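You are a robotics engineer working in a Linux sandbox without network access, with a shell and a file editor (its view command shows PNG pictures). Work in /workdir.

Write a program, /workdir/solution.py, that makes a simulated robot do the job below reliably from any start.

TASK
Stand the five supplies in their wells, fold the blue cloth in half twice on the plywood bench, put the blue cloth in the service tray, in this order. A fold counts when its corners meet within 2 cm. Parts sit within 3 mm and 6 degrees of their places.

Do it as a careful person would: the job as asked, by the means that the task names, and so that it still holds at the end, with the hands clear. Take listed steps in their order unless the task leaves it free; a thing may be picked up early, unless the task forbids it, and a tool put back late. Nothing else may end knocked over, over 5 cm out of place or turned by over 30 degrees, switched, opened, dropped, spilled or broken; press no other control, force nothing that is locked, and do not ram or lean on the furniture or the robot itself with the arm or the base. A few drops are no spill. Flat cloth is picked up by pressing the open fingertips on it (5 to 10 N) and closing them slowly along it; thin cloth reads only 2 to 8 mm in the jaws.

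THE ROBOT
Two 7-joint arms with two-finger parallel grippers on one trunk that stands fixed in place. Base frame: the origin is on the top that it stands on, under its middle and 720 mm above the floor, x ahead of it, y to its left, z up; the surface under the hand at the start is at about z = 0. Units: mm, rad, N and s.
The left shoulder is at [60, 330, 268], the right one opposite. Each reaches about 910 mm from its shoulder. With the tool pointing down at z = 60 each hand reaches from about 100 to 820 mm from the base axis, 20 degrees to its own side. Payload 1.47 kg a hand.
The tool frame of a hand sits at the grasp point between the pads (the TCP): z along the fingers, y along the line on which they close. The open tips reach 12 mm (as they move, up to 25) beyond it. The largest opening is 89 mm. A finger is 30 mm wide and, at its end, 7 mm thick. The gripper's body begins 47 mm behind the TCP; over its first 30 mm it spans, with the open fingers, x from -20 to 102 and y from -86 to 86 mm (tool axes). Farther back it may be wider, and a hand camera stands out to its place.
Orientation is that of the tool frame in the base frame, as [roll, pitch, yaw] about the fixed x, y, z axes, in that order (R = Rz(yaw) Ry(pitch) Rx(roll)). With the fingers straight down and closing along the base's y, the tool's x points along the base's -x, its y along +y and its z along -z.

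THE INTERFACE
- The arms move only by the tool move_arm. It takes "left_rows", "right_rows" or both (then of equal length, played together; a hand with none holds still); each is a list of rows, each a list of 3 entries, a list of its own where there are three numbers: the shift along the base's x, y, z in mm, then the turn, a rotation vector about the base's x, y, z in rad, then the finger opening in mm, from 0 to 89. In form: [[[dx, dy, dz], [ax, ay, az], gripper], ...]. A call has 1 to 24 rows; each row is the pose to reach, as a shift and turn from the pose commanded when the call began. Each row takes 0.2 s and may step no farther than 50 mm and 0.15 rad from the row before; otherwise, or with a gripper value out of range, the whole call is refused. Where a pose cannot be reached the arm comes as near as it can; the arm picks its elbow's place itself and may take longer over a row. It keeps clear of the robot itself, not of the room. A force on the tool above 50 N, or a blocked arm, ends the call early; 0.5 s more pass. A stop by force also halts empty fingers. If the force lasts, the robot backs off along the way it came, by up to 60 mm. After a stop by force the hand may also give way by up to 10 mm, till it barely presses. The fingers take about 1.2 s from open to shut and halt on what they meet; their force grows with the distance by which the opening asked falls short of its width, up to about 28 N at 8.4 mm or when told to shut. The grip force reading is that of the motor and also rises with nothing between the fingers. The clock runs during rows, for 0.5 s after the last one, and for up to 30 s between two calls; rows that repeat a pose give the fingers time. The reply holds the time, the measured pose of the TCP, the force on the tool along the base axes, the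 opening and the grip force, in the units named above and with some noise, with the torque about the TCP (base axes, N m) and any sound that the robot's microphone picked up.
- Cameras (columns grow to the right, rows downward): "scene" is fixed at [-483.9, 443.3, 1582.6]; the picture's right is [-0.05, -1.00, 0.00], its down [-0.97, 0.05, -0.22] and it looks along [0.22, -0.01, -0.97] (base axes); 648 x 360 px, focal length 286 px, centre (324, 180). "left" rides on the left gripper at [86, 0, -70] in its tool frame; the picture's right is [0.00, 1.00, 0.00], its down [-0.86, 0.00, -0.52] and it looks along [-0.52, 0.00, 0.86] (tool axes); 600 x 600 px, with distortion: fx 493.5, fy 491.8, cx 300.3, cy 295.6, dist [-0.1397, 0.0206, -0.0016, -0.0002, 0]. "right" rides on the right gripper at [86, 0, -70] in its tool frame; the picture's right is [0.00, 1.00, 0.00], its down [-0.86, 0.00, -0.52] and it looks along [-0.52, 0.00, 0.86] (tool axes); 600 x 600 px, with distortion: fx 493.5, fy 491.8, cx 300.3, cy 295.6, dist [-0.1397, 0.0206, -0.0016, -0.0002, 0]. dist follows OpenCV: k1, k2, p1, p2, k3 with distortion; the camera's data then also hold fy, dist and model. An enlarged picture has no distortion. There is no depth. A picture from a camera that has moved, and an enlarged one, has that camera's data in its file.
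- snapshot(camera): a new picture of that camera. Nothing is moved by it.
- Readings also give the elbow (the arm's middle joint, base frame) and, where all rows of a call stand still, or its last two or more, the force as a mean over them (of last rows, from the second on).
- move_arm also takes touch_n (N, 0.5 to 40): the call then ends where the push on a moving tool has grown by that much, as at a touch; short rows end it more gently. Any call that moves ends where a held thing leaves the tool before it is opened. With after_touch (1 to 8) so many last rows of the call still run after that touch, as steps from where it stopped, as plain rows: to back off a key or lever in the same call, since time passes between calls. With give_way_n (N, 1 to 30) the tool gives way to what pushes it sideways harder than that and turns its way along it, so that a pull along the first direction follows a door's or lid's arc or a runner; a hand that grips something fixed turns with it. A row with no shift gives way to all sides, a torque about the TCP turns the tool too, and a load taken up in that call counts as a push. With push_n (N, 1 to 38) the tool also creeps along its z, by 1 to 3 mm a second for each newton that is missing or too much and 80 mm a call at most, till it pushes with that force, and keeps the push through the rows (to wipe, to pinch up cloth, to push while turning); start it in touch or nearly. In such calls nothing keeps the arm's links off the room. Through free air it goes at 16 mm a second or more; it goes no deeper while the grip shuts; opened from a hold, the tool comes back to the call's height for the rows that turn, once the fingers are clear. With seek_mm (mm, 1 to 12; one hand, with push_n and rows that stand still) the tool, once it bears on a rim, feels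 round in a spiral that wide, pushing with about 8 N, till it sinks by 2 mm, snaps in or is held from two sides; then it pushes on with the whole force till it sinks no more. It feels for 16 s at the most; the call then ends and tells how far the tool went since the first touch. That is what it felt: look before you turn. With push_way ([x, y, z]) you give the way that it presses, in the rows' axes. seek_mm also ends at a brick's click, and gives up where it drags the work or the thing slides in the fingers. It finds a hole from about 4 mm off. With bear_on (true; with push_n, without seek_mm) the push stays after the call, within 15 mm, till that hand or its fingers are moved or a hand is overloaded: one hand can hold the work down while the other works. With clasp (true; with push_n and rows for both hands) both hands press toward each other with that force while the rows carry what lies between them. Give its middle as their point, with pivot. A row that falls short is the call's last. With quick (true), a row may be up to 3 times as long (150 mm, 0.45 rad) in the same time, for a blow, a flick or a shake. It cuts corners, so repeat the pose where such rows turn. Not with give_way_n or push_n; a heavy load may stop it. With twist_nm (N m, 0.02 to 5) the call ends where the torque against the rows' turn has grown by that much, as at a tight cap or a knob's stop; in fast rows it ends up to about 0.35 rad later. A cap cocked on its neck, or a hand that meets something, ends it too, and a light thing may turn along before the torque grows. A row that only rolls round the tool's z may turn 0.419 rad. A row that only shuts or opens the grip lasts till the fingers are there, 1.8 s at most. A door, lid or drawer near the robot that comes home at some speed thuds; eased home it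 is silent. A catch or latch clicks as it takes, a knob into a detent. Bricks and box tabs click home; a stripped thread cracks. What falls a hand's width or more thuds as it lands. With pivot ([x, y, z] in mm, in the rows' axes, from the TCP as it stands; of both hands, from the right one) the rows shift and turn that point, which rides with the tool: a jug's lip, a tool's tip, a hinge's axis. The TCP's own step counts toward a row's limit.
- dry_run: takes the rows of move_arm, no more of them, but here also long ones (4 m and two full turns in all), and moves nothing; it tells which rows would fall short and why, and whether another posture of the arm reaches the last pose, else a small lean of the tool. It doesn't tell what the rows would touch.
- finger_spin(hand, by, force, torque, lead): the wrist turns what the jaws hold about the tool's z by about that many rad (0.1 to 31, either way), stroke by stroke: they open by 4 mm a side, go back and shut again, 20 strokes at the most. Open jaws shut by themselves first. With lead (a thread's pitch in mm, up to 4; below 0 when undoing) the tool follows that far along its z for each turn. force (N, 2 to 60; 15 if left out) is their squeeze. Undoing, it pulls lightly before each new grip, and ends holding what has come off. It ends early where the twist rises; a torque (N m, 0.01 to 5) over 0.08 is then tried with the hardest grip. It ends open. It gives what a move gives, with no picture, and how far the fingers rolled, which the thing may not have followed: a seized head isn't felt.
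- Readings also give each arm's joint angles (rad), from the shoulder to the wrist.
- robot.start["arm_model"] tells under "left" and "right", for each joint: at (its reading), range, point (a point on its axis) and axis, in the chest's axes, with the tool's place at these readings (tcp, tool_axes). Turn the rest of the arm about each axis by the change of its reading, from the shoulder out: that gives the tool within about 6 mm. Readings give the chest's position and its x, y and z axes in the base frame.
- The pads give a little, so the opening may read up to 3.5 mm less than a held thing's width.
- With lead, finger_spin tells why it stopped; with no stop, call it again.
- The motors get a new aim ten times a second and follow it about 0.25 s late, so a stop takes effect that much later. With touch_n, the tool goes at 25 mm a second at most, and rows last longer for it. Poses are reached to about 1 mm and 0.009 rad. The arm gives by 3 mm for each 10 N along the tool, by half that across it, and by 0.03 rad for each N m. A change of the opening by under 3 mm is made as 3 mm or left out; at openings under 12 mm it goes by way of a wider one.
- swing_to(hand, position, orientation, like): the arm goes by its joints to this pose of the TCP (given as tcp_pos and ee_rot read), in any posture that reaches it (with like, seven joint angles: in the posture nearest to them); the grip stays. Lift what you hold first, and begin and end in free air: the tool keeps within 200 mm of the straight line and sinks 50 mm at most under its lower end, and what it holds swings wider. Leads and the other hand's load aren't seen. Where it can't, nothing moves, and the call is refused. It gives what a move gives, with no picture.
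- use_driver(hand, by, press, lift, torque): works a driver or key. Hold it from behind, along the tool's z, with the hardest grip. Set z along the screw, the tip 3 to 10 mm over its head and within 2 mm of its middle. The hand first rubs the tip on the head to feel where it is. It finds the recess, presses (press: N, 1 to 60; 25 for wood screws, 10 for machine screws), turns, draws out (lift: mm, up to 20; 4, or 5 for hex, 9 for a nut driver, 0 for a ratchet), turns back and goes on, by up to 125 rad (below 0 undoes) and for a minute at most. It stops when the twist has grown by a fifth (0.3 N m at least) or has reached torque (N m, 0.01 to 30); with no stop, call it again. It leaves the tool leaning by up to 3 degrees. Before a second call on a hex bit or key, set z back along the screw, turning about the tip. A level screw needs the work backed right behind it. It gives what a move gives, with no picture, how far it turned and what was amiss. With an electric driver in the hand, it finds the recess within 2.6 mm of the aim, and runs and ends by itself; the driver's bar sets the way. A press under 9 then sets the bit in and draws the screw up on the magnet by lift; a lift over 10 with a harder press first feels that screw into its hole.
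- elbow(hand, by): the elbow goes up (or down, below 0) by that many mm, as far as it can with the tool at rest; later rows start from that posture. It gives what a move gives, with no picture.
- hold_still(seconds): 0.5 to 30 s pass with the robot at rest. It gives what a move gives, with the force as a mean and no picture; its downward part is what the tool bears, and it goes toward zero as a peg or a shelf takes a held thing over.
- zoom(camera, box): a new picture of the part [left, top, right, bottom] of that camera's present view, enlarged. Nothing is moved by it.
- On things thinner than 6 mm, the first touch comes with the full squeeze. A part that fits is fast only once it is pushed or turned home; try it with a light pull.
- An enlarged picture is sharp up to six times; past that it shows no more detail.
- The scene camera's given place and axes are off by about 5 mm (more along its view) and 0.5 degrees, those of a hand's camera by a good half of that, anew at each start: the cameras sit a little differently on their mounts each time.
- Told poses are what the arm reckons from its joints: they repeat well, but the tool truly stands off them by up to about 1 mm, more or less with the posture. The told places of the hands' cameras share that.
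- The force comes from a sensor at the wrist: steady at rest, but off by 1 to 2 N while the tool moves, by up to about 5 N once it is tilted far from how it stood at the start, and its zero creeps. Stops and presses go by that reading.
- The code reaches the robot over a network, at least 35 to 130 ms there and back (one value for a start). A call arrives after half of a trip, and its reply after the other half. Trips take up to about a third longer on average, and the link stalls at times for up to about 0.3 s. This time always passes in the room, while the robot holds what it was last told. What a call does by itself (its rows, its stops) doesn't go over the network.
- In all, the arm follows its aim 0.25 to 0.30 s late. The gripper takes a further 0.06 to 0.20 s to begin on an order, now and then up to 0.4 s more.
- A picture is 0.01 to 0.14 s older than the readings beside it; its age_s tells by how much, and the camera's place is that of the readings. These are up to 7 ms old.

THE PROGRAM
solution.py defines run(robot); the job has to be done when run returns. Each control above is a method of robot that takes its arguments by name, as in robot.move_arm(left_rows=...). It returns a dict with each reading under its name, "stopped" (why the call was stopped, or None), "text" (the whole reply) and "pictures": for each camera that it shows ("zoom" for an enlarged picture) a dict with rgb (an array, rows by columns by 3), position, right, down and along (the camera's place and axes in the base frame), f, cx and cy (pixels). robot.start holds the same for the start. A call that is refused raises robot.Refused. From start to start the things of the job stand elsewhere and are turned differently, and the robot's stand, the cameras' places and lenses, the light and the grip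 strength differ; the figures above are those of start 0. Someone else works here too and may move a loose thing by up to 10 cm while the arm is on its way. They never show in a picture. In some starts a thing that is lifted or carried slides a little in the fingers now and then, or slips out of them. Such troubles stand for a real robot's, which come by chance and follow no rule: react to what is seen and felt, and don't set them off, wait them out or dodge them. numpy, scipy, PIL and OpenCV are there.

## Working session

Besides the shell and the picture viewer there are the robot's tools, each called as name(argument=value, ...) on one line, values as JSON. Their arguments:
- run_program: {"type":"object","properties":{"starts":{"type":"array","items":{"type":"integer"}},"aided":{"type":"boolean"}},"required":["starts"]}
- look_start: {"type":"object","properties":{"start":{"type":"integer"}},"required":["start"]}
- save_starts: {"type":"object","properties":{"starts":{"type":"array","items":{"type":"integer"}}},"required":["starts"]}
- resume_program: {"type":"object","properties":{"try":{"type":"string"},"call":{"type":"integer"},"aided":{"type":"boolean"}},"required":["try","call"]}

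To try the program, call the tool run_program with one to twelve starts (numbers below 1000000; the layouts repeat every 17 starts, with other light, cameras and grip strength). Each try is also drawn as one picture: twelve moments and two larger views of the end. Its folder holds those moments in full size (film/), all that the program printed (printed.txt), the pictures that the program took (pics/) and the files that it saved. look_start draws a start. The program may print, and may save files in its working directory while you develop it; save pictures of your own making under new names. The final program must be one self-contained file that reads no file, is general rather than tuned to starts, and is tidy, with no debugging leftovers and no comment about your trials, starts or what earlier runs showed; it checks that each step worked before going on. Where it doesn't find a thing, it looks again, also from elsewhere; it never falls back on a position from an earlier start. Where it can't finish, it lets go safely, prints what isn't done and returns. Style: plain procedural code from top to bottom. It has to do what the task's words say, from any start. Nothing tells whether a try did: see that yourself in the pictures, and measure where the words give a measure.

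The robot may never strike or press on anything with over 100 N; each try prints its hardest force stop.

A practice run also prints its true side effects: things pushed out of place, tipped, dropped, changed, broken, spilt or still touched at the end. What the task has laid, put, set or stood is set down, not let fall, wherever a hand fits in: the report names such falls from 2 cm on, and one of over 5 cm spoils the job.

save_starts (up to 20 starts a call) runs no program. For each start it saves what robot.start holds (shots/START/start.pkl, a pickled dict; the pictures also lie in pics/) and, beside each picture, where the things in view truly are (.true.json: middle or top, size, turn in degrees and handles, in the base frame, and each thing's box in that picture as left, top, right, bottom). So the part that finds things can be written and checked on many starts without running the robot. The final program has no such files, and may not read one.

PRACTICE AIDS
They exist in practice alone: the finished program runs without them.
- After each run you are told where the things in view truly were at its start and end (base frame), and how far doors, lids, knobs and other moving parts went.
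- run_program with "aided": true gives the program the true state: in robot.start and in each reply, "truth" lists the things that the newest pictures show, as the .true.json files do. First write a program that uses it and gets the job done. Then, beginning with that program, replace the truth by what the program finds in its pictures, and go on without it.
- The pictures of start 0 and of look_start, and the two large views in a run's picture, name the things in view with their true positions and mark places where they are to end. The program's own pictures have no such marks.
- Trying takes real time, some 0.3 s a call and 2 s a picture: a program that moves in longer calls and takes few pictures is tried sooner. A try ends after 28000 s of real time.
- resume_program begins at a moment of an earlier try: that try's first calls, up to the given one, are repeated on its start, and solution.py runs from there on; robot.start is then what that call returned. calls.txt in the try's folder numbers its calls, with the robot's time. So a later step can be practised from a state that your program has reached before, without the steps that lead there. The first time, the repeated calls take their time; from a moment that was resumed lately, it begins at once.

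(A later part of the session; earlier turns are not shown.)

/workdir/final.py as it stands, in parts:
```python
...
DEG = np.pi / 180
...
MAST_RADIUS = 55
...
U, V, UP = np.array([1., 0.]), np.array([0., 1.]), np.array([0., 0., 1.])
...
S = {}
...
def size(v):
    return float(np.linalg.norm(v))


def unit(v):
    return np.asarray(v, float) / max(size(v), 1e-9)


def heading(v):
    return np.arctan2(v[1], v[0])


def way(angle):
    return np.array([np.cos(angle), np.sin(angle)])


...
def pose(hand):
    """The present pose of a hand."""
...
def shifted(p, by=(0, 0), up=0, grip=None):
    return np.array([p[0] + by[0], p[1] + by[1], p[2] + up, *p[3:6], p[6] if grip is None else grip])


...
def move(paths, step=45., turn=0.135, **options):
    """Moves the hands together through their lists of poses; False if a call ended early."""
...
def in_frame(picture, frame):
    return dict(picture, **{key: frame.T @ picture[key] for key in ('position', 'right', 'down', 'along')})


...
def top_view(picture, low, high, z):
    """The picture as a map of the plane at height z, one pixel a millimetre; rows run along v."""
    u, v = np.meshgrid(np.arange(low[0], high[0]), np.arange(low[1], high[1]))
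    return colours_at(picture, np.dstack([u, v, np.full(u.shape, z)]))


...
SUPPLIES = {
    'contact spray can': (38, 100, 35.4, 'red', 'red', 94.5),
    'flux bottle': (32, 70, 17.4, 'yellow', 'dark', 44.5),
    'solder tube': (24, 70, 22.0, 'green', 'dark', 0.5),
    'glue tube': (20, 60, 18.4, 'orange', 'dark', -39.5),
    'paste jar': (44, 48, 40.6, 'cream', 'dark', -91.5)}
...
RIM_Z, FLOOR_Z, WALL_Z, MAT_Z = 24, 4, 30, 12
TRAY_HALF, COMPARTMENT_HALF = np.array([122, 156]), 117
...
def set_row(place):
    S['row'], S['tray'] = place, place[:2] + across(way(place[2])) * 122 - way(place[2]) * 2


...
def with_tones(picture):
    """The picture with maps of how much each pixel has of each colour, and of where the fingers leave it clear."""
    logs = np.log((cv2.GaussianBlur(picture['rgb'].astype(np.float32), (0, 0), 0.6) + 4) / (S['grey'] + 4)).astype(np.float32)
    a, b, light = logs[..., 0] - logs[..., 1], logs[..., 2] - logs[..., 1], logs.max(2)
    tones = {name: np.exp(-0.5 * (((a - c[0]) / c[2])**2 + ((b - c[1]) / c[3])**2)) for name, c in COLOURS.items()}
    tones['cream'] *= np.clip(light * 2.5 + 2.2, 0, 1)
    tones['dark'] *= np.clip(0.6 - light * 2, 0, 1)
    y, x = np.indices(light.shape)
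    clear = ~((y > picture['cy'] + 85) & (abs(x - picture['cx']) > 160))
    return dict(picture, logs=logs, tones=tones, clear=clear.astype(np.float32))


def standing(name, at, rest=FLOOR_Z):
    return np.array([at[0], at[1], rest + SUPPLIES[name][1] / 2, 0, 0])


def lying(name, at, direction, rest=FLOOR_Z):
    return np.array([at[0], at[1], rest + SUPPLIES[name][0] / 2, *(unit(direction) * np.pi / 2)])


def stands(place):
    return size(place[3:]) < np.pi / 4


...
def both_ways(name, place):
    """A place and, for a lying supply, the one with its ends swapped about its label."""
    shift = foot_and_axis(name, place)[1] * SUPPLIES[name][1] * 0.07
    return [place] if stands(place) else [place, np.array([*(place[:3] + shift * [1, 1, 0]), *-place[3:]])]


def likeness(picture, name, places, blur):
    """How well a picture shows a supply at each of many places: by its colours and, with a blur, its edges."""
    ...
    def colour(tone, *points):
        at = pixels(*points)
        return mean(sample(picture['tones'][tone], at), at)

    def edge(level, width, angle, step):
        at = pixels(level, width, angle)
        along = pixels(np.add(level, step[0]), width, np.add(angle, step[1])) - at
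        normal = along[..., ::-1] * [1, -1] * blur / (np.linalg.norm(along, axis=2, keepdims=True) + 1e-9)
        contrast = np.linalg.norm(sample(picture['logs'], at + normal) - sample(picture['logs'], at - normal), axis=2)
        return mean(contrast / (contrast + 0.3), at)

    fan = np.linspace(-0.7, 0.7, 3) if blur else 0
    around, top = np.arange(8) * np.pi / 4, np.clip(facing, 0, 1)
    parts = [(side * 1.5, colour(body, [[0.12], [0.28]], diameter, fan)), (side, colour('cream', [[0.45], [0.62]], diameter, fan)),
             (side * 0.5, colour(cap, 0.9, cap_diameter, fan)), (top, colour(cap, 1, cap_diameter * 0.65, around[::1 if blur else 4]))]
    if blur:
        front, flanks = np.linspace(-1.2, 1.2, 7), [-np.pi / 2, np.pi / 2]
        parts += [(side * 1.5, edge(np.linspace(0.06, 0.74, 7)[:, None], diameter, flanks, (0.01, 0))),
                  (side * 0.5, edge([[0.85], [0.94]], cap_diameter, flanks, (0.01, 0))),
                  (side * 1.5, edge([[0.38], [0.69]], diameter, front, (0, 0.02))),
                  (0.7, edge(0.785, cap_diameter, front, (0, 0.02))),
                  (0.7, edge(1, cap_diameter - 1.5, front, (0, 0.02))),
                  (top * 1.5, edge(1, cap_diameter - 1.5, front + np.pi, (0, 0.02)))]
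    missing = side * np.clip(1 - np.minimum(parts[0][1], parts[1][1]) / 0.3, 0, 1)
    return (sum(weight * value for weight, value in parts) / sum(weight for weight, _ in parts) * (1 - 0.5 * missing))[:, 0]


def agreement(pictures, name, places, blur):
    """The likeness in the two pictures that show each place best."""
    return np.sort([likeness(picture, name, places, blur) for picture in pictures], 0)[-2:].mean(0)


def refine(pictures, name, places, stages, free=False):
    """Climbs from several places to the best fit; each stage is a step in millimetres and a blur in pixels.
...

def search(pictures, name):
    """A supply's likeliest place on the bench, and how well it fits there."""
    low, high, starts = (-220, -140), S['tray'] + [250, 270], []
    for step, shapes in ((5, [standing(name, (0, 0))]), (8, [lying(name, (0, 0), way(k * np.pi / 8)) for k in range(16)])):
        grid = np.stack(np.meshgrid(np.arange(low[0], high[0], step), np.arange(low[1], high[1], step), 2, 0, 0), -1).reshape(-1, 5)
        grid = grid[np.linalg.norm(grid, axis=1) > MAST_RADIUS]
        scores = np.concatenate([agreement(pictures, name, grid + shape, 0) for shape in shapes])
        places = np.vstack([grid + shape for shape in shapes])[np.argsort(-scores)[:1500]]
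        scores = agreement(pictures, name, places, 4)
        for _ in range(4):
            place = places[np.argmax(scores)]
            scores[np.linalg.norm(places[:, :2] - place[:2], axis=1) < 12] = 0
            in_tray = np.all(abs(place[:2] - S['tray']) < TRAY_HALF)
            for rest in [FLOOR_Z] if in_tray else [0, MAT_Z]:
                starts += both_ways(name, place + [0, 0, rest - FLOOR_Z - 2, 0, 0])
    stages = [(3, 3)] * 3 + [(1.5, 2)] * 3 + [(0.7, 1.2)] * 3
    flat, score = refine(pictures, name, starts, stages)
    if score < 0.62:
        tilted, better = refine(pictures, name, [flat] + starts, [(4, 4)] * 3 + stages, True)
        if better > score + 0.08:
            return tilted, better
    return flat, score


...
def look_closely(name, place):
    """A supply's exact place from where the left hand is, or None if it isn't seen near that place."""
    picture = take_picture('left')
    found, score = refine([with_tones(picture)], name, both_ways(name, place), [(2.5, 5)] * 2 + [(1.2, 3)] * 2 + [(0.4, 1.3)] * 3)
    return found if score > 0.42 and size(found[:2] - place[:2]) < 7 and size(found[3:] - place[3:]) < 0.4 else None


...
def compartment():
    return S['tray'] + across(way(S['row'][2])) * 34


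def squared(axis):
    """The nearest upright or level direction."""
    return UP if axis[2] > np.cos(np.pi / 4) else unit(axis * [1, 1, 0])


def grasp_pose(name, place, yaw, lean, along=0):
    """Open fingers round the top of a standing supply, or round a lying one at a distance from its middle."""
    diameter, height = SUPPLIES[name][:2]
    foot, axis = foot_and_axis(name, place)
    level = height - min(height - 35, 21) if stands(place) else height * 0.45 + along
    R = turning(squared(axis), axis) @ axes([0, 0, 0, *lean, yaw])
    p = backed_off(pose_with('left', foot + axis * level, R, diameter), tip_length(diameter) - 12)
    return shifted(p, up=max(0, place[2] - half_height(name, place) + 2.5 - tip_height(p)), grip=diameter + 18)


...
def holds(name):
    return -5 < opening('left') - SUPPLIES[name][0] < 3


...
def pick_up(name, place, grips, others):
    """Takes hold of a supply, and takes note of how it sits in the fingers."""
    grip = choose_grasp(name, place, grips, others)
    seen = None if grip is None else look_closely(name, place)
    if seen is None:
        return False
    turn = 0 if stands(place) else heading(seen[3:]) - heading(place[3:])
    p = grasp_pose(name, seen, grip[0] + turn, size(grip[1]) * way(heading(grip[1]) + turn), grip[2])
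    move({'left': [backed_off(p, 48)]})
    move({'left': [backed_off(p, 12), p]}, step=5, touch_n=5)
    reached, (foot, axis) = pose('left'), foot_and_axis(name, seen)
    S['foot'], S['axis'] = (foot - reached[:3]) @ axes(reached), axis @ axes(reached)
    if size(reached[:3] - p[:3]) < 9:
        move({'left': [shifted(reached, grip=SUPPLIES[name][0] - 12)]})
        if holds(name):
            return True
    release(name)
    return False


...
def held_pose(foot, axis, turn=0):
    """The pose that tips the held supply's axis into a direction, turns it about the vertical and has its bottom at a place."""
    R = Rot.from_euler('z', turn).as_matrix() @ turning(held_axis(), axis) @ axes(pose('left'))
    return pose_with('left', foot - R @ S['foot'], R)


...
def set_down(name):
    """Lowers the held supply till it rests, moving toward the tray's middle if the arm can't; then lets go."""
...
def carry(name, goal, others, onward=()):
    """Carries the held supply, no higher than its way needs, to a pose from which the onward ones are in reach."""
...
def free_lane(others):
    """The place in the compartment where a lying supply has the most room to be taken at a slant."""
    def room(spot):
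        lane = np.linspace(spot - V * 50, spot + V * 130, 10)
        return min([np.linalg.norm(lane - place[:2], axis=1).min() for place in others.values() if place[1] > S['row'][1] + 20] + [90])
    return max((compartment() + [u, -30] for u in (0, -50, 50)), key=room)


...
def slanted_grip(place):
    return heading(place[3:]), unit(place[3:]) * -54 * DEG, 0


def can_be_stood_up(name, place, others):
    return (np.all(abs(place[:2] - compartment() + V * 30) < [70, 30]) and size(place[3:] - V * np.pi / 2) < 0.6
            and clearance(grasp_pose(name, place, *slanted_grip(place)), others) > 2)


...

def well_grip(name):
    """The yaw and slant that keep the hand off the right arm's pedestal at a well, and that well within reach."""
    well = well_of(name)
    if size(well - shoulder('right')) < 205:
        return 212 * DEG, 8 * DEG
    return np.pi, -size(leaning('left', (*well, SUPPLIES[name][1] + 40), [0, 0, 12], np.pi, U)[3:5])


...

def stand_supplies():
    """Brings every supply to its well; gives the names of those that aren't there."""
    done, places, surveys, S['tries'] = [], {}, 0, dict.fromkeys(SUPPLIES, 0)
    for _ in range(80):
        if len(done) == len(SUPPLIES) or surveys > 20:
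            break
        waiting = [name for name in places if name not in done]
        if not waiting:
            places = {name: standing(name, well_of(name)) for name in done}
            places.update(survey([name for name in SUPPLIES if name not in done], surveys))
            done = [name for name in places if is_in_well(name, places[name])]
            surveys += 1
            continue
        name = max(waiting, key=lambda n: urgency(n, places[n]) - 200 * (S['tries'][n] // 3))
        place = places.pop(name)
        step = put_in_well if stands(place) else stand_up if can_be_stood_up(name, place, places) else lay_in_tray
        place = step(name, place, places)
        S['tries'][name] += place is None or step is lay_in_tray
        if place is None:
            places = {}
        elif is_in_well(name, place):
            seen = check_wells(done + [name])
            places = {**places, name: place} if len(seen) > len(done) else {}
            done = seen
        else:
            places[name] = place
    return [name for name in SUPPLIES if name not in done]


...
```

View /tmp/jar.png

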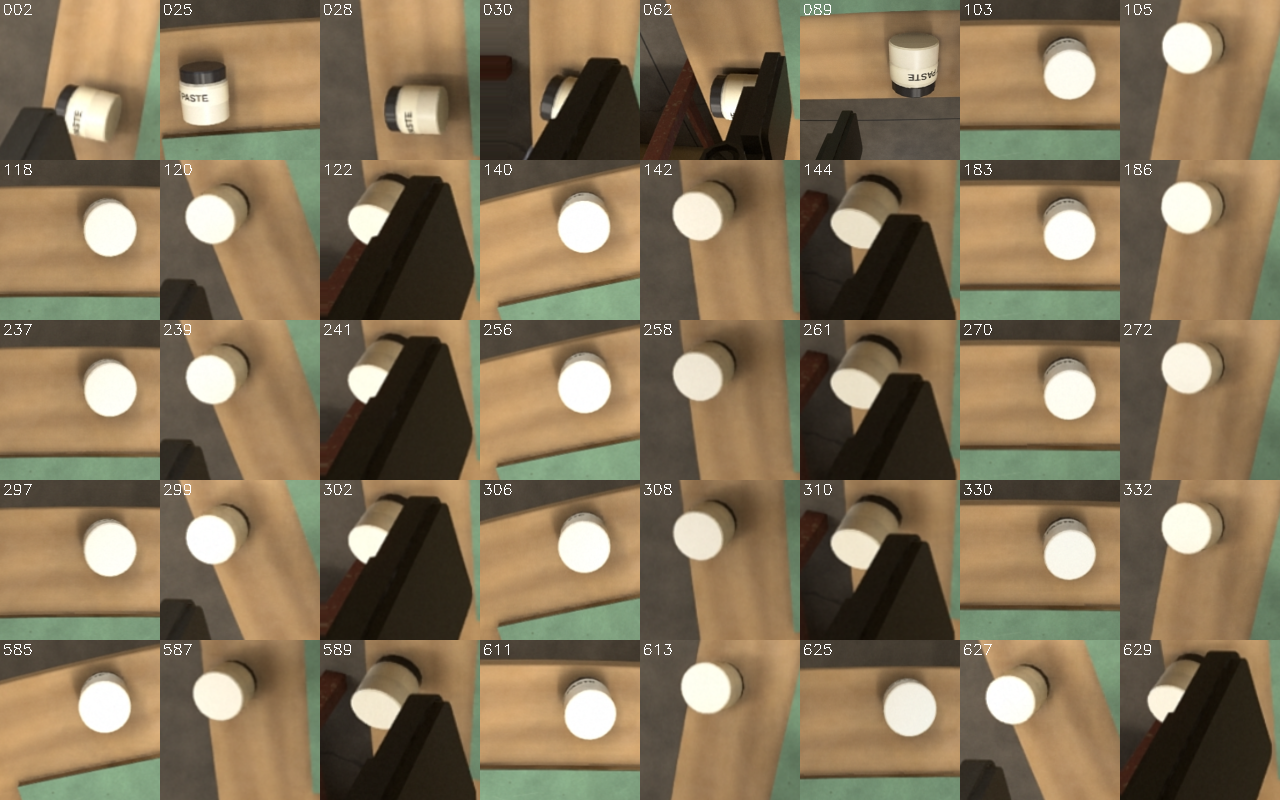

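View /workdir/runs/119_start141/film.png

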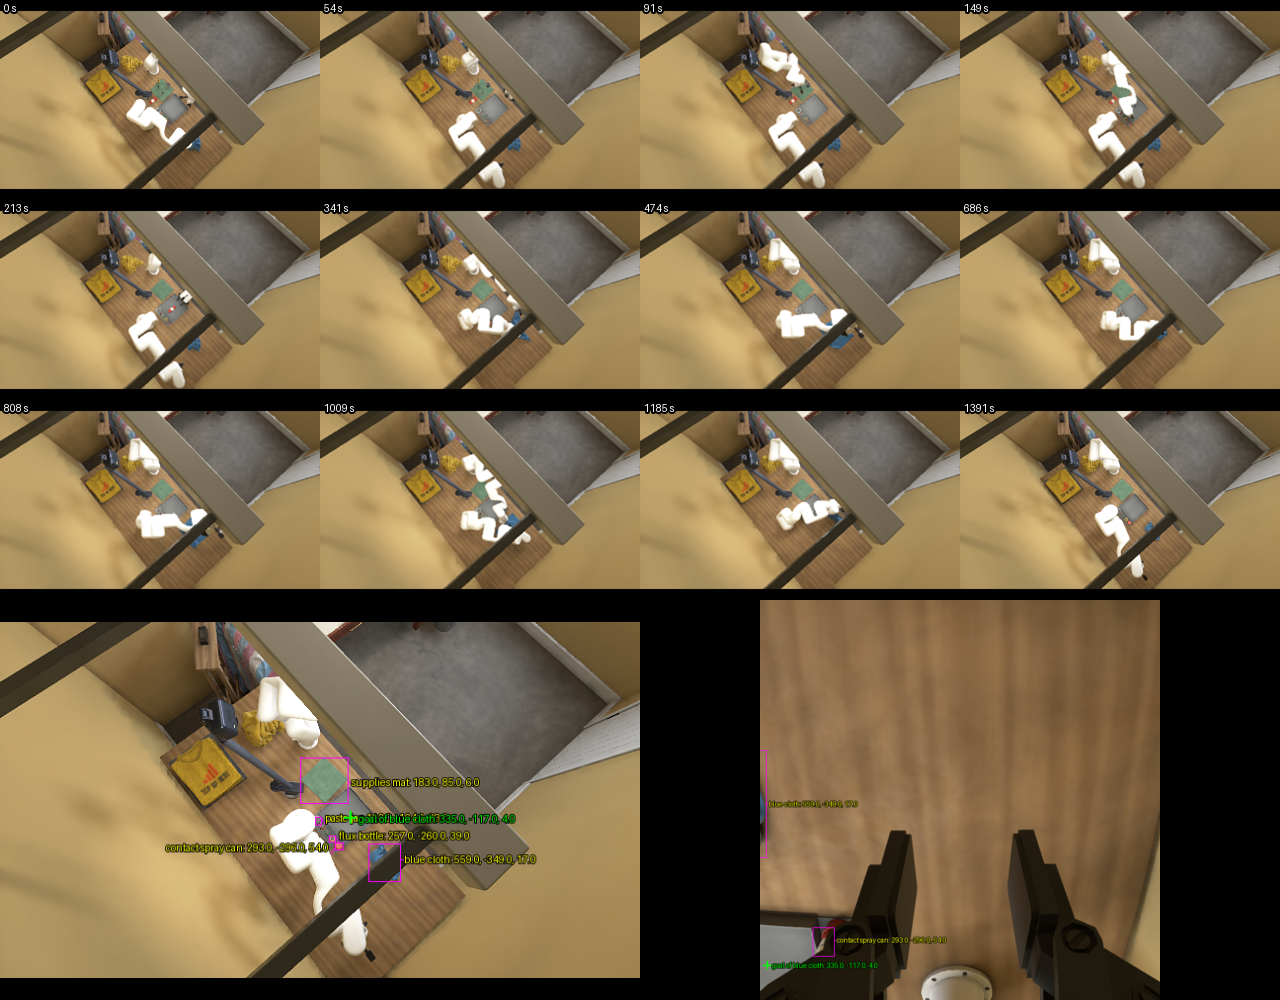

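View /workdir/runs/119_start149/film.png

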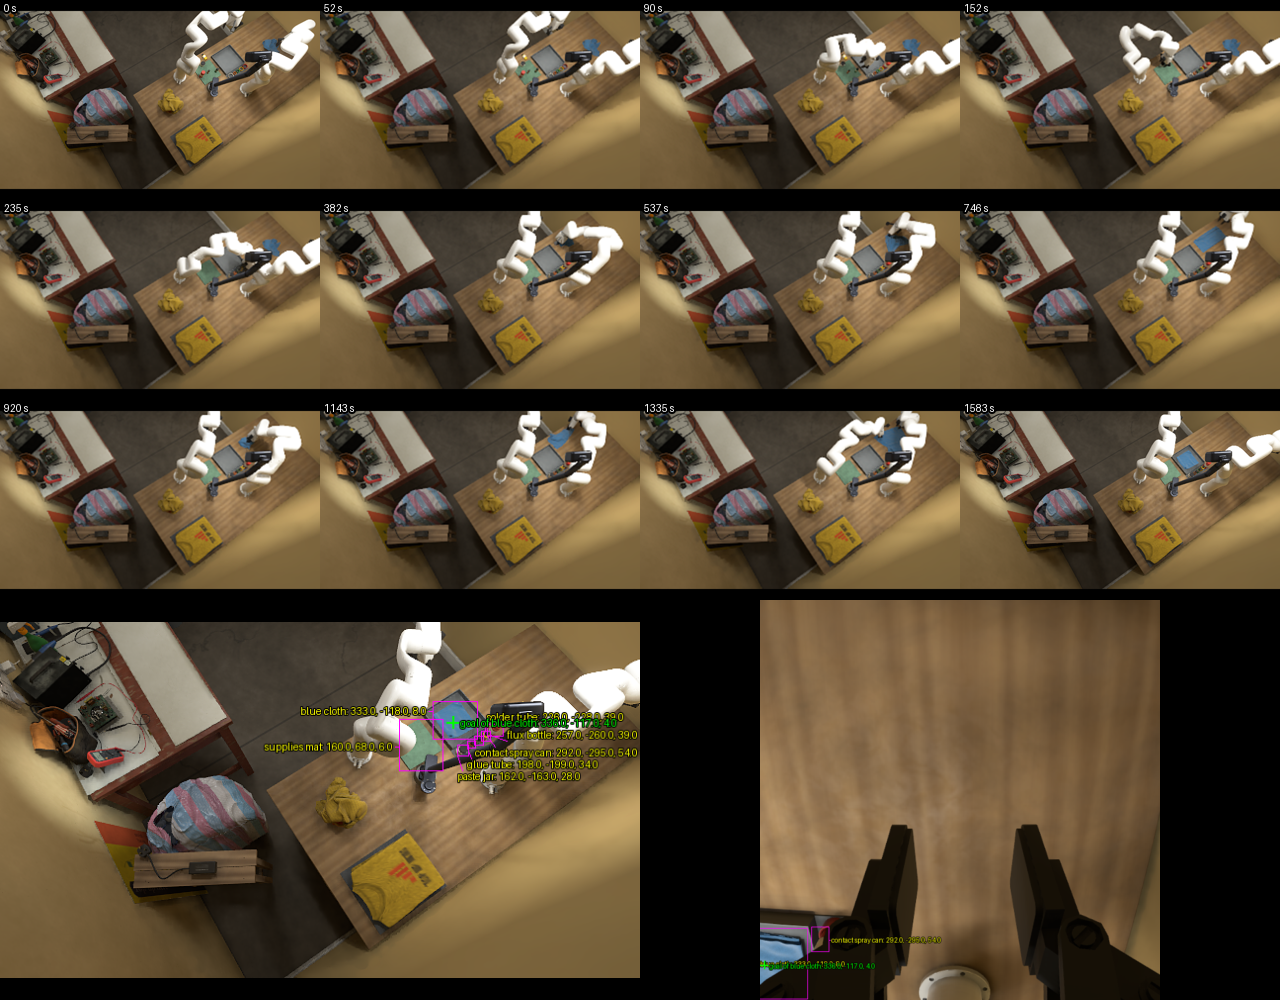

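```bash
cd /workdir; sed -n 40,92p runs/119_start144/calls.txt | awk '{printf "%s:%s:%s ", $1, $2, substr($4,1,4)} END {print ""}'; ls runs/119_start144/pics | grep png | head -24 | tr '\n' ' '
cp final.py final_a.py
python3 - <<'EOF'
s = open('final_a.py').read()
def swap(a, b):
    global s
    assert s.count(a) == 1, (s.count(a), a)
    s = s.replace(a, b)
swap('''def stands(place):
    return size(place[3:]) < np.pi / 4
''', '''def on_cap(name, at, rest=FLOOR_Z):
    return standing(name, at, rest) + [0, 0, 0, np.pi, 0]


def stands(place):
    return size(place[3:]) < np.pi / 4


def lies(place):
    return not stands(place) and size(place[3:]) < np.pi * 3 / 4
''')
swap('''    return [place] if stands(place) else [place, np.array([*(place[:3] + shift * [1, 1, 0]), *-place[3:]])]''',
     '''    return [place, np.array([*(place[:3] + shift * [1, 1, 0]), *-place[3:]])] if lies(place) else [place]''')
swap('''    missing = side * np.clip(''', '''    if np.any(axis[:, 2] < -0.9):
        bottom = np.clip(-facing, 0, 1) * (axis[:, 2:] < -0.9)
        parts += [(bottom, colour(body, 0, diameter * 0.65, around))] + ([(bottom * 2, edge(0, diameter, around, (0, 0.02)))] if blur else [])
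    missing = side * np.clip(''')
swap('''def search(pictures, name):
    """A supply's likeliest place on the bench, and how well it fits there."""
    low, high, starts = (-220, -140), S['tray'] + [250, 270], []
    for step, shapes in ((5, [standing(name, (0, 0))]), (8, [lying(name, (0, 0), way(k * np.pi / 8)) for k in range(16)])):
        grid = np.stack(np.meshgrid(np.arange(low[0], high[0], step), np.arange(low[1], high[1], step), 2, 0, 0), -1).reshape(-1, 5)
        grid = grid[np.linalg.norm(grid, axis=1) > MAST_RADIUS]
        scores = np.concatenate([agreement(pictures, name, grid + shape, 0) for shape in shapes])
        places = np.vstack([grid + shape for shape in shapes])[np.argsort(-scores)[:1500]]
        scores = agreement(pictures, name, places, 4)
        for _ in range(4):
            place = places[np.argmax(scores)]
            scores[np.linalg.norm(places[:, :2] - place[:2], axis=1) < 12] = 0
            in_tray = np.all(abs(place[:2] - S['tray']) < TRAY_HALF)
            for rest in [FLOOR_Z] if in_tray else [0, MAT_Z]:
                starts += both_ways(name, place + [0, 0, rest - FLOOR_Z - 2, 0, 0])
    stages = [(3, 3)] * 3 + [(1.5, 2)] * 3 + [(0.7, 1.2)] * 3
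    flat, score = refine(pictures, name, starts, stages)
    if score < 0.62:
        tilted, better = refine(pictures, name, [flat] + starts, [(4, 4)] * 3 + stages, True)
        if better > score + 0.08:
            return tilted, better
    return flat, score
''', '''def likely_places(pictures, name, step, shapes):
    """The best few places of a grid over the bench for a supply in any of some poses."""
    low, high, found = (-220, -140), S['tray'] + [250, 270], []
    grid = np.stack(np.meshgrid(np.arange(low[0], high[0], step), np.arange(low[1], high[1], step), 2, 0, 0), -1).reshape(-1, 5)
    grid = grid[np.linalg.norm(grid, axis=1) > MAST_RADIUS]
    scores = np.concatenate([agreement(pictures, name, grid + shape, 0) for shape in shapes])
    places = np.vstack([grid + shape for shape in shapes])[np.argsort(-scores)[:1500]]
    scores = agreement(pictures, name, places, 4)
    for _ in range(4):
        place = places[np.argmax(scores)]
        scores[np.linalg.norm(places[:, :2] - place[:2], axis=1) < 12] = 0
        in_tray = np.all(abs(place[:2] - S['tray']) < TRAY_HALF)
        for rest in [FLOOR_Z] if in_tray else [0, MAT_Z]:
            found += both_ways(name, place + [0, 0, rest - FLOOR_Z - 2, 0, 0])
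    return found


def search(pictures, name):
    """A supply's likeliest place on the bench, and how well it fits there: standing or lying, else tilted or on its cap."""
    starts = (likely_places(pictures, name, 5, [standing(name, (0, 0))])
              + likely_places(pictures, name, 8, [lying(name, (0, 0), way(k * np.pi / 8)) for k in range(16)]))
    stages = [(3, 3)] * 3 + [(1.5, 2)] * 3 + [(0.7, 1.2)] * 3
    place, score = refine(pictures, name, starts, stages)
    if score < 0.62:
        tilted, better = refine(pictures, name, [place] + starts, [(4, 4)] * 3 + stages, True)
        if better > score + 0.08:
            place, score = tilted, better
        upturned, better = refine(pictures, name, likely_places(pictures, name, 5, [on_cap(name, (0, 0))]), stages)
        if better > max(score + 0.05, 0.6):
            place, score = on_cap(name, upturned, upturned[2] - SUPPLIES[name][1] / 2), better
    return place, score
''')
swap('''    return found if score > 0.42 and size(found[:2] - place[:2]) < 7 and size(found[3:] - place[3:]) < 0.4 else None''',
     '''    turned = lies(place) and size(found[3:] - place[3:]) >= 0.4
    return found if score > 0.42 and size(found[:2] - place[:2]) < 7 and not turned else None''')
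swap('''    """The nearest upright or level direction."""
    return UP if axis[2] > np.cos(np.pi / 4) else unit(axis * [1, 1, 0])''', '''    """The nearest vertical or level direction."""
    return UP * np.sign(axis[2]) if abs(axis[2]) > np.cos(np.pi / 4) else unit(axis * [1, 1, 0])''')
swap('''round the top of a standing supply, or round a lying one at a distance from its middle."""''', '''round the top of a standing supply, or round any other at a distance from its middle."""''')
swap("turn = 0 if stands(place) else heading(seen[3:]) - heading(place[3:])", "turn = heading(seen[3:]) - heading(place[3:]) if lies(place) else 0")
swap('''def well_grip(name):''', '''def bring_on_cap(name, place, others):
    """Moves a supply that stands on its cap to the compartment; gives the place where it was left, or None."""
    height, spot = SUPPLIES[name][1], free_lane(others)
    grips = [(yaw, (0, 0), min(height - 35, 21) - height * 0.45) for yaw in np.arange(0, 360, 12) * DEG]
    if not pick_up(name, place, grips, others):
        return None
    carried = carry(name, held_pose((*spot, FLOOR_Z + height + 16), -UP, np.pi - pose('left')[5]), others)
    set_down(name)
    return on_cap(name, spot) if carried else None


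def lay_down(name, place, others):
    """Takes a supply that stands on its cap in the compartment at a slant and lays it down; gives the place where it was left, or None."""
    if not pick_up(name, place, [slanted_grip(lying(name, place, V))], others):
        return None
    (diameter, height), spot = SUPPLIES[name][:2], np.array([place[0], compartment()[1] + 55])
    path = [shifted(pose('left'), up=45)] + [held_pose((*(spot - V * height / 2), diameter / 2 + z), V) for z in (60, FLOOR_Z + 16)]
    carried = move({'left': path}, step=30) and holds(name)
    set_down(name)
    return lying(name, spot, V) if carried else None


def well_grip(name):''')
swap('''def stand_supplies():''', '''def next_step(name, place, others):
    """What brings a supply nearer to standing in its well."""
    if stands(place):
        return put_in_well
    if lies(place):
        return stand_up if can_be_stood_up(name, place, others) else lay_in_tray
    return lay_down if size(place[:2] - free_lane(others)) < 25 else bring_on_cap


def stand_supplies():''')
swap("step = put_in_well if stands(place) else stand_up if can_be_stood_up(name, place, places) else lay_in_tray", "step = next_step(name, place, places)")
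open('final.py', 'w').write(s)
EOF
cat > /tmp/off.py <<'EOF'
import json, glob, cv2, numpy as np, sys, time
sys.path.insert(0,'/workdir')
import final as F, final_a as A
def load(n, d='runs/119_start144'):
    j=json.load(open(f'{d}/pics/{n:03d}_left.json'))
    p={k:(np.array(v) if isinstance(v,list) else v) for k,v in j.items()}
    p['rgb']=cv2.imread(f'{d}/pics/{n:03d}_left.png')[...,::-1].copy()
    return F.in_frame(p,F.S['frame'])
F.S['frame']=F.Rot.from_euler('z',-np.pi/4).as_matrix()
F.set_row(np.array([372.,-2,0]))
F.S['grey']=np.median(F.top_view(load(2),F.S['tray']-[90,50],F.S['tray']+[90,120],4),(0,1))
A.S.update(F.S)
have=sorted(int(f[-12:-9]) for f in glob.glob('runs/119_start144/pics/*_left.png'))
for first in map(int,sys.argv[1:]):
    ns=have[have.index(first):][:4]
    ps=[F.with_tones(load(n)) for n in ns]
    for M in (A,F):
        t=time.time(); pl,sc=M.search(ps,'paste jar'); print(ns,M.__name__,pl.round(2),round(sc,2),round(time.time()-t,1),flush=True)
EOF
python3 dev/undef.py final.py | grep -vi unused; (python3 /tmp/off.py 25 103 256 & python3 /tmp/off.py 118 270 625; wait)
```

```text
40:79.5:move 41:81.0:move 42:83.2:swin 43:84.6:move 44:84.7:snap 45:85.0:dry_ 46:87.9:swin 47:88.0:dry_ 48:89.6:move 49:89.7:snap 50:90.8:move 51:93.6:move 52:95.0:move 53:96.4:move 54:96.5:dry_ 55:99.1:move 56:102.8:move 57:106.7:move 58:107.9:move 59:109.4:move 60:111.4:swin 61:112.8:move 62:112.8:snap 63:113.2:dry_ 64:113.4:dry_ 65:113.5:dry_ 66:119.1:swin 67:119.2:dry_ 68:120.5:move 69:120.5:snap 70:121.6:move 71:124.7:move 72:126.2:move 73:126.3:dry_ 74:127.6:move 75:127.7:dry_ 76:129.3:move 77:130.8:move 78:132.0:move 79:135.9:swin 80:137.3:move 81:137.4:snap 82:140.8:swin 83:140.8:snap 84:142.7:swin 85:142.8:snap 86:144.6:swin 87:144.7:snap 88:150.8:move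 89:152.0:move 90:154.3:swin 91:155.7:move 92:155.8:snap 
000_left.png 000_right.png 000_scene.png 002_left.png 006_right.png 009_right.png 011_right.png 014_right.png 018_left.png 021_left.png 023_left.png 025_left.png 028_left.png 030_left.png 033_left.png 040_left.png 057_left.png 062_left.png 079_left.png 089_left.png 103_left.png 105_left.png 107_left.png 110_left.png [118, 120, 122, 125] final_a [285.59   4.2   29.1   -1.15  -2.39] 0.63 1.6
[25, 28, 30, 33] final_a [ 7.30e+01  3.16e+02  2.20e+01 -1.20e-01  1.57e+00] 0.56 1.7
[118, 120, 122, 125] final [285.59   4.2   29.1   -1.15  -2.39] 0.63 2.0
[25, 28, 30, 33] final [ 7.30e+01  3.16e+02  2.20e+01 -1.20e-01  1.57e+00] 0.56 2.1
[270, 272, 275, 277] final_a [281.21   6.2   30.1    1.32  -2.32] 0.65 1.6
[103, 105, 107, 110] final_a [281.21   5.4   28.5    1.47  -2.21] 0.67 1.7
[270, 272, 275, 277] final [281.21   6.2   30.1    1.32  -2.32] 0.65 1.9
[103, 105, 107, 110] final [281.21   5.4   28.5    1.47  -2.21] 0.67 2.2
[625, 627, 629, 631] final_a [285.    2.3  28.    0.    0. ] 0.5 1.6
[256, 258, 261, 263] final_a [373.5  134.2   29.    -1.02  -2.05] 0.56 1.8
[625, 627, 629, 631] final [285.    2.3  28.    0.    0. ] 0.5 1.9
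[256, 258, 261, 263] final [373.5  134.2   29.    -1.02  -2.05] 0.56 2.1
```

```bash
cd /workdir; python3 - <<'EOF'
s = open('final.py').read()
def swap(a, b):
    global s
    assert s.count(a) == 1, (s.count(a), a)
    s = s.replace(a, b)
swap('''    if np.any(axis[:, 2] < -0.9):
        bottom = np.clip(-facing, 0, 1) * (axis[:, 2:] < -0.9)
''', '''    if np.any(axis[:, 2] < -0.4):
        bottom = np.clip(-facing, 0, 1) * (axis[:, 2:] < -0.4)
''')
open('final.py', 'w').write(s)
t = open('/tmp/off.py').read()
t += '''    st=[(3, 3)] * 3 + [(1.5, 2)] * 3 + [(0.7, 1.2)] * 3
    print('   true', [round(float(F.likeness(p,'paste jar',F.on_cap('paste jar',(127.3,339.4),0)[None],b)[0]),2) for b in (0,4,1.2) for p in ps], F.refine(ps,'paste jar',[F.on_cap('paste jar',(127.3,339.4),0)],st))
    L=F.likely_places(ps,'paste jar',5,[F.on_cap('paste jar',(0,0))]); print('   cands',[l[:2].tolist() for l in L], F.refine(ps,'paste jar',L,st))
'''
open('/tmp/off.py','w').write('import numpy as np; np.set_printoptions(precision=2,suppress=True,linewidth=200)\n'+t.replace('for M in (A,F)','for M in (F,)'))
EOF
(python3 /tmp/off.py 25 103 256 > /tmp/o1 & python3 /tmp/off.py 118 270 625 > /tmp/o2; wait); cat /tmp/o1 /tmp/o2
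```

```text
[25, 28, 30, 33] final [ 73.   316.    22.    -0.12   1.57] 0.56 2.1
   true [0.1, 0.16, 0.07, 0.24, 0.1, 0.18, 0.15, 0.24, 0.07, 0.11, 0.1, 0.24] (array([113.8 , 336.4 ,  24.  ,   3.14,  -0.08]), np.float64(0.20544014661055054))
   cands [[70.0, 315.0], [70.0, 315.0], [285.0, 5.0], [-65.0, 160.0], [-65.0, 160.0], [85.0, 310.0], [85.0, 310.0]] (array([ 72.2 , 312.  ,  24.  ,   3.14,   0.  ]), np.float64(0.5057309542313965))
[103, 105, 107, 110] final [-57.2  164.5   22.    -1.56  -0.17] 0.48 2.0
   true [0.57, 0.5, 0.48, 0.22, 0.73, 0.62, 0.46, 0.3, 0.51, 0.36, 0.35, 0.25] (array([126.6 , 341.6 ,  24.  ,   3.14,  -0.08]), np.float64(0.49000106195021065))
   cands [[130.0, 340.0], [130.0, 340.0], [280.0, 10.0], [-65.0, 165.0], [-65.0, 165.0], [265.0, 15.0]] (array([126.4 , 341.5 ,  24.  ,   3.14,   0.  ]), np.float64(0.4891490799814828))
[256, 258, 261, 263] final [372.7  132.7   26.    -1.14  -1.08] 0.45 2.0
   true [0.43, 0.53, 0.42, 0.24, 0.69, 0.65, 0.47, 0.24, 0.48, 0.41, 0.36, 0.24] (array([128.  , 340.9 ,  24.  ,   3.14,   0.  ]), np.float64(0.5127430477598868))
   cands [[130.0, 340.0], [130.0, 340.0], [280.0, 5.0], [370.0, 125.0], [330.0, 120.0]] (array([127.8 , 341.4 ,  24.  ,   3.14,   0.  ]), np.float64(0.5116243732639799))
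[118, 120, 122, 125] final [280.    5.1  28.    0.    0. ] 0.51 2.0
   true [0.49, 0.51, 0.21, 0.21, 0.72, 0.58, 0.27, 0.26, 0.49, 0.35, 0.24, 0.26] (array([126.6 , 341.6 ,  24.  ,   3.14,   0.  ]), np.float64(0.4761361159089488))
   cands [[280.0, 5.0], [130.0, 340.0], [130.0, 340.0], [-65.0, 160.0], [-65.0, 160.0], [-140.0, 240.0], [-140.0, 240.0]] (array([280.7 ,   2.8 ,  28.  ,   3.14,   0.  ]), np.float64(0.5308903288459577))
[270, 272, 275, 277] final [286.2   19.    26.     0.41   1.52] 0.47 2.0
   true [0.57, 0.59, 0.5, 0.22, 0.72, 0.65, 0.46, 0.31, 0.51, 0.39, 0.33, 0.25] (array([127.4 , 341.6 ,  24.  ,   3.14,   0.  ]), np.float64(0.51642970709436))
   cands [[130.0, 340.0], [130.0, 340.0], [370.0, 125.0], [280.0, 10.0], [325.0, 120.0]] (array([127.1 , 341.5 ,  24.  ,   3.14,   0.  ]), np.float64(0.5155117896598445))
[625, 627, 629, 631] final [285.    2.3  28.    0.    0. ] 0.5 1.9
   true [0.55, 0.47, 0.24, 0.24, 0.74, 0.57, 0.25, 0.25, 0.55, 0.34, 0.25, 0.25] (array([127.3 , 340.9 ,  24.  ,   3.14,   0.  ]), np.float64(0.48392527678748143))
   cands [[290.0, 5.0], [130.0, 340.0], [130.0, 340.0], [-140.0, 240.0], [-140.0, 240.0], [275.0, 10.0]] (array([287.6 ,  -0.2 ,  28.  ,   3.14,   0.  ]), np.float64(0.5106853784189603))
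```

```bash
cd /workdir; python3 - <<'EOF'
s = open('final.py').read()
def swap(a, b):
    global s
    assert s.count(a) == 1, (s.count(a), a)
    s = s.replace(a, b)
swap('''    tones['dark'] *= np.clip(0.6 - light * 2, 0, 1)
''', '''    tones['dark'] *= np.clip(0.6 - light * 2, 0, 1)
    tones['glare'] = np.clip((picture['rgb'].min(2).astype(np.float32) - 190) / 40, 0, 1) * np.clip(light * 5 - 0.5, 0, 1)
''')
swap('''np.arange(8) * np.pi / 4, np.clip(facing, 0, 1)
''', '''np.arange(8) * np.pi / 4, np.clip(facing, 0, 1)
    bottom = np.clip(-facing, 0, 1) * (axis[:, 2:] < -0.4)
''')
swap("(0.7, edge(0.785,", "(0.7 * (1 - bottom), edge(0.785,")
swap("(0.7, edge(1,", "(0.7 * (1 - bottom), edge(1,")
swap('''    if np.any(axis[:, 2] < -0.4):
        bottom = np.clip(-facing, 0, 1) * (axis[:, 2:] < -0.4)
        parts += [(bottom, colour(body, 0, diameter * 0.65, around))] + ([(bottom * 2, edge(0, diameter, around, (0, 0.02)))] if blur else [])
''', '''    if bottom.any():
        parts.append((bottom * 2, np.maximum(*[colour(tone, 0, diameter * 0.65, around) for tone in (body, 'glare')])))
        parts += [(bottom * 2, edge(0, diameter - 1, around, (0, 0.02)))] if blur else []
''')
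open('final.py', 'w').write(s)
EOF
(python3 /tmp/off.py 25 103 256 > /tmp/o1 & python3 /tmp/off.py 118 270 625 > /tmp/o2; wait); cat /tmp/o1 /tmp/o2
```

```text
[25, 28, 30, 33] final [ 73.   316.    22.    -0.12   1.57] 0.56 2.1
   true [0.1, 0.18, 0.09, 0.24, 0.1, 0.2, 0.15, 0.24, 0.07, 0.13, 0.12, 0.24] (array([114.7 , 343.1 ,  24.  ,   3.14,  -0.08]), np.float64(0.21833733404039593))
   cands [[70.0, 315.0], [70.0, 315.0], [285.0, 5.0], [85.0, 310.0], [85.0, 310.0], [-130.0, 275.0], [-130.0, 275.0]] (array([ 71.5 , 313.5 ,  24.  ,   3.14,   0.  ]), np.float64(0.5484525965241553))
[103, 105, 107, 110] final [127.8  341.5   24.     3.14   0.  ] 0.67 2.2
   true [0.9, 0.87, 0.48, 0.22, 0.84, 0.77, 0.43, 0.26, 0.69, 0.54, 0.34, 0.23] (array([127.4 , 341.6 ,  24.  ,   3.14,   0.  ]), np.float64(0.6663222625814312))
   cands [[130.0, 340.0], [130.0, 340.0], [280.0, 10.0], [265.0, 15.0], [320.0, -130.0], [320.0, -130.0]] (array([127.8 , 341.5 ,  24.  ,   3.14,   0.  ]), np.float64(0.6655296195852162))
[256, 258, 261, 263] final [127.8  341.4   24.     3.14   0.  ] 0.63 2.1
   true [0.91, 0.56, 0.42, 0.24, 0.85, 0.65, 0.43, 0.24, 0.71, 0.42, 0.35, 0.24] (array([127.3 , 341.6 ,  24.  ,   3.14,  -0.08]), np.float64(0.6242901397271094))
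   cands [[130.0, 340.0], [130.0, 340.0], [280.0, 5.0], [370.0, 130.0], [-155.0, 235.0], [-155.0, 235.0]] (array([127.8 , 341.4 ,  24.  ,   3.14,   0.  ]), np.float64(0.6269053326594407))
[118, 120, 122, 125] final [127.   340.8   24.     3.14   0.  ] 0.65 2.1
   true [0.93, 0.83, 0.22, 0.22, 0.86, 0.72, 0.24, 0.24, 0.72, 0.51, 0.23, 0.24] (array([127.3 , 340.9 ,  24.  ,   3.14,   0.  ]), np.float64(0.6535054520303774))
   cands [[130.0, 340.0], [130.0, 340.0], [280.0, 5.0], [-140.0, 240.0], [-140.0, 240.0], [270.0, 15.0]] (array([127.  , 340.8 ,  24.  ,   3.14,   0.  ]), np.float64(0.6519316308521337))
[270, 272, 275, 277] final [127.8  341.5   24.     3.14   0.  ] 0.67 2.1
   true [0.9, 0.83, 0.5, 0.22, 0.84, 0.76, 0.43, 0.26, 0.7, 0.54, 0.34, 0.24] (array([127.4 , 341.6 ,  24.  ,   3.14,   0.  ]), np.float64(0.6695455642023134))
   cands [[130.0, 340.0], [130.0, 340.0], [280.0, 10.0], [375.0, 125.0], [360.0, 125.0]] (array([127.8 , 341.5 ,  24.  ,   3.14,  -0.08]), np.float64(0.6711164472893927))
[625, 627, 629, 631] final [127.1  340.7   24.     3.14   0.  ] 0.65 2.0
   true [0.9, 0.82, 0.24, 0.24, 0.85, 0.72, 0.24, 0.24, 0.75, 0.51, 0.24, 0.24] (array([127.3 , 340.2 ,  24.  ,   3.14,   0.  ]), np.float64(0.6463666328532918))
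   cands [[130.0, 340.0], [130.0, 340.0], [290.0, 5.0], [-130.0, 245.0], [-130.0, 245.0], [-140.0, 235.0], [-140.0, 235.0]] (array([127.1 , 340.7 ,  24.  ,   3.14,   0.  ]), np.float64(0.6466256225687892))
```

```bash
cd /workdir; python3 - <<'EOF'
s = open('final.py').read()
t = '''
import time
_call, _next, _urg, _close, _check, _run = call, next_step, urgency, look_closely, check_wells, run
def call(control, **a):
    if time.monotonic() > T0 + 420: raise TimeoutError
    ok = _call(control, **a)
    r = S['reply']
    print('   ', round(r['time'], 1), control, pose('left')[:3].round(), (pose('left')[3:6] / DEG).round(), r['left_gripper_width'], r['left_wrist_force'], r['stopped'] or '', ok)
    return ok
def next_step(name, place, others):
    step = _next(name, place, others); print('STEP', step.__name__, name, place.round(2)); return step
def urgency(name, place): return _urg(name, place) + 1000 * (name == 'paste jar')
def look_closely(name, place):
    r = _close(name, place); print('  CLOSE', r if r is None else r.round(2)); return r
def check_wells(names):
    r = _check(names); print('WELLS', r)
    if 'paste jar' in r: raise TimeoutError
    return r
def run(robot):
    global T0
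    T0 = time.monotonic()
    try: _run(robot)
    except TimeoutError: print('END', time.monotonic() - T0)
'''
open('solution.py', 'w').write(s + t)
EOF
cat > /tmp/reg.py <<'EOF'
import json, glob, cv2, numpy as np, sys
np.set_printoptions(precision=2,suppress=True,linewidth=200)
sys.path.insert(0,'/workdir')
import final as F, final_a as A
for st in sys.argv[1:]:
    d=f'runs/119_start{st}'
    def load(n):
        j=json.load(open(f'{d}/pics/{n:03d}_left.json'))
        p={k:(np.array(v) if isinstance(v,list) else v) for k,v in j.items()}
        p['rgb']=cv2.imread(f'{d}/pics/{n:03d}_left.png')[...,::-1].copy()
        return F.in_frame(p,F.S['frame'])
    F.S['frame']=F.Rot.from_euler('z',-np.pi/4).as_matrix()
    F.set_row(np.array([322. if st in ('141','143','147','149') else 372.,-2,0]))
    have=sorted(int(f[-12:-9]) for f in glob.glob(d+'/pics/*_left.png'))
    F.S['grey']=np.median(F.top_view(load(have[1]),F.S['tray']-[90,50],F.S['tray']+[90,120],4),(0,1))
    A.S.update(F.S)
    ps=[F.with_tones(load(n)) for n in have[5:9]]
    for name in F.SUPPLIES:
        (p,s),(q,t)=A.search(ps,name),F.search(ps,name)
        print(st,have[5],name,'same' if np.allclose(p,q) else f'DIFF {p} {q}',round(s,2),round(t,2),flush=True)
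EOF
nohup python3 /tmp/reg.py 140 141 142 143 144 > /tmp/r1 2>&1 &
nohup python3 /tmp/reg.py 145 146 147 148 149 > /tmp/r2 2>&1 &
python3 -c "import solution"
```

```text
(no output)
```

resume_program(try="119_start144", call=78, aided=false)

```text
start 144: the program ran to its end; ended at 278 s after 93 calls; force stops 0; side effects: none; picture: runs/120_start144/film.png
truly, at the start (base frame, mm): contact spray can middle [76.0, 152.0, 19.0], turned -132.0 degrees; flux bottle middle [118.0, 45.0, 47.0], turned 135.0 degrees; solder tube middle [151.0, -103.0, 12.0], turned 139.0 degrees; glue tube middle [312.0, 3.0, 42.0], turned -110.0 degrees; paste jar middle [273.0, 175.0, 22.0], turned -47.0 degrees; blue cloth middle [590.0, -598.0, 21.0], its own corners [[658.0, -687.0, 8.0], [667.0, -590.0, 1.0], [561.0, -501.0, 1.0], [540.0, -690.0, 1.0]], 20% lying open; service tray top [370.0, -153.0, 4.0], turned 135.0 degrees; service tray middle [346.0, -177.0, 15.0], turned 135.0 degrees; supplies mat middle [205.0, 35.0, 6.0], turned 135.0 degrees
truly, at the end (base frame, mm): contact spray can middle [76.0, 152.0, 19.0], turned -132.0 degrees; flux bottle middle [292.0, -295.0, 39.0], turned 169.0 degrees; solder tube middle [151.0, -103.0, 12.0], turned 139.0 degrees; glue tube middle [233.0, -235.0, 34.0], turned -71.0 degrees; paste jar middle [196.0, -198.0, 28.0], turned -174.0 degrees; blue cloth middle [590.0, -598.0, 21.0], its own corners [[658.0, -687.0, 8.0], [667.0, -590.0, 1.0], [561.0, -501.0, 1.0], [540.0, -690.0, 1.0]], 20% lying open; plywood bench top [134.0, -219.0, 0.0], turned 135.0 degrees; service tray top [371.0, -153.0, 4.0], turned 135.0 degrees; service tray middle [347.0, -177.0, 15.0], turned 135.0 degrees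; supplies mat middle [205.0, 35.0, 6.0], turned 135.0 degrees
210.53  28.     0.     0.  ]
    225.7 move_arm [376. 204.  99.] [ -4.   7. 120.] 62.3 [0.5, -0.1, -0.1]  True
    228.5 move_arm [372. 208.  50.] [ -4.   7. 120.] 62.3 [0.2, 0.1, -0.4]  True
    229.9 move_arm [372. 208.  50.] [ -4.   7. 120.] 43.7 [-0.4, 0.8, 0.6]  True
    231.2 move_arm [372. 208. 100.] [ -4.   7. 120.] 43.7 [0.3, -0.1, -0.6]  True
    235.8 move_arm [283.  63.  94.] [ -7.  -4. 212.] 32.4 [-0.1, 0.1, -0.1] stopped in row 18 (left hand): the held thing left the tool; the commanded pose is now the measured one False
    237.2 move_arm [283.  63.  94.] [ -7.  -4. 212.] 58.4 [0.1, 0.1, -0.2]  True
    238.5 move_arm [290.  68. 154.] [ -7.  -4. 212.] 58.4 [-0.3, -0.2, 0.0]  True
    241.5 swing_to [ 90. 371. 341.] [  0.  -7. 270.] 58.4 [0.3, 0.1, -0.3]  True
    242.9 move_arm [ 89. 371. 342.] [ -0.  -7. 270.] 88.8 [0.2, -0.2, -0.1]  True
    246.4 swing_to [150. 178. 408.] [ 16.   5. 196.] 88.8 [0.2, 0.0, -0.2]  True
    248.5 swing_to [368. 177. 306.] [  3.   1. 208.] 88.8 [-0.1, -0.5, -0.2]  True
    250.4 swing_to [363. 312. 319.] [  0.  -6. 272.] 88.8 [0.0, 0.0, 0.1]  True
STEP put_in_well paste jar [282.3  67.9  28.    0.    0. ]
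    255.1 swing_to [295.  77. 200.] [ -6.  -5. 216.] 88.8 [0.1, 0.1, -0.3]  True
    256.4 move_arm [295.  77. 150.] [ -7.  -5. 216.] 62.1 [0.2, 0.4, 0.2]  True
  CLOSE [283.1  68.3  28.    0.    0. ]
    257.6 move_arm [290.  73.  98.] [ -7.  -5. 216.] 62.1 [0.6, -0.2, 0.4]  True
    260.4 move_arm [284.  70.  50.] [ -6.  -5. 216.] 62.1 [0.6, 0.1, 0.0]  True
    261.9 move_arm [284.  70.  51.] [ -6.  -5. 216.] 43.9 [0.3, -0.7, 0.6]  True
    263.2 move_arm [284.  70. 101.] [ -6.  -5. 216.] 43.9 [0.3, -0.3, -0.7]  True
    264.5 move_arm [282.  64.  94.] [ -7.  -4. 212.] 43.9 [0.1, -0.6, -0.8]  True
    268.1 move_arm [281.  -1.  84.] [ -7.  -4. 212.] 43.9 [0.4, -0.1, -0.4]  True
    271.9 move_arm [281.  -1.  51.] [ -7.  -4. 212.] 43.9 [0.0, -0.4, 0.1] stopped in row 16 (left hand): the force on the tool changed by as much as was asked; the commanded pose now lies on the row's line, as far along as the tool got False
    273.2 move_arm [280.  -2.  51.] [ -7.  -4. 212.] 57.5 [-1.6, -1.9, -0.4]  True
    274.6 move_arm [288.   6. 150.] [ -7.  -4. 212.] 58.0 [0.1, -0.2, -0.1]  True
    276.6 swing_to [372.  48. 212.] [ -0.   5. 270.] 58.0 [-0.1, -0.1, 0.2]  True
    277.9 move_arm [372.  49. 213.] [ -0.   5. 270.] 88.8 [-0.2, 0.0, 0.3]  True
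WELLS ['flux bottle', 'glue tube', 'paste jar']
END 240.1918673140026
```

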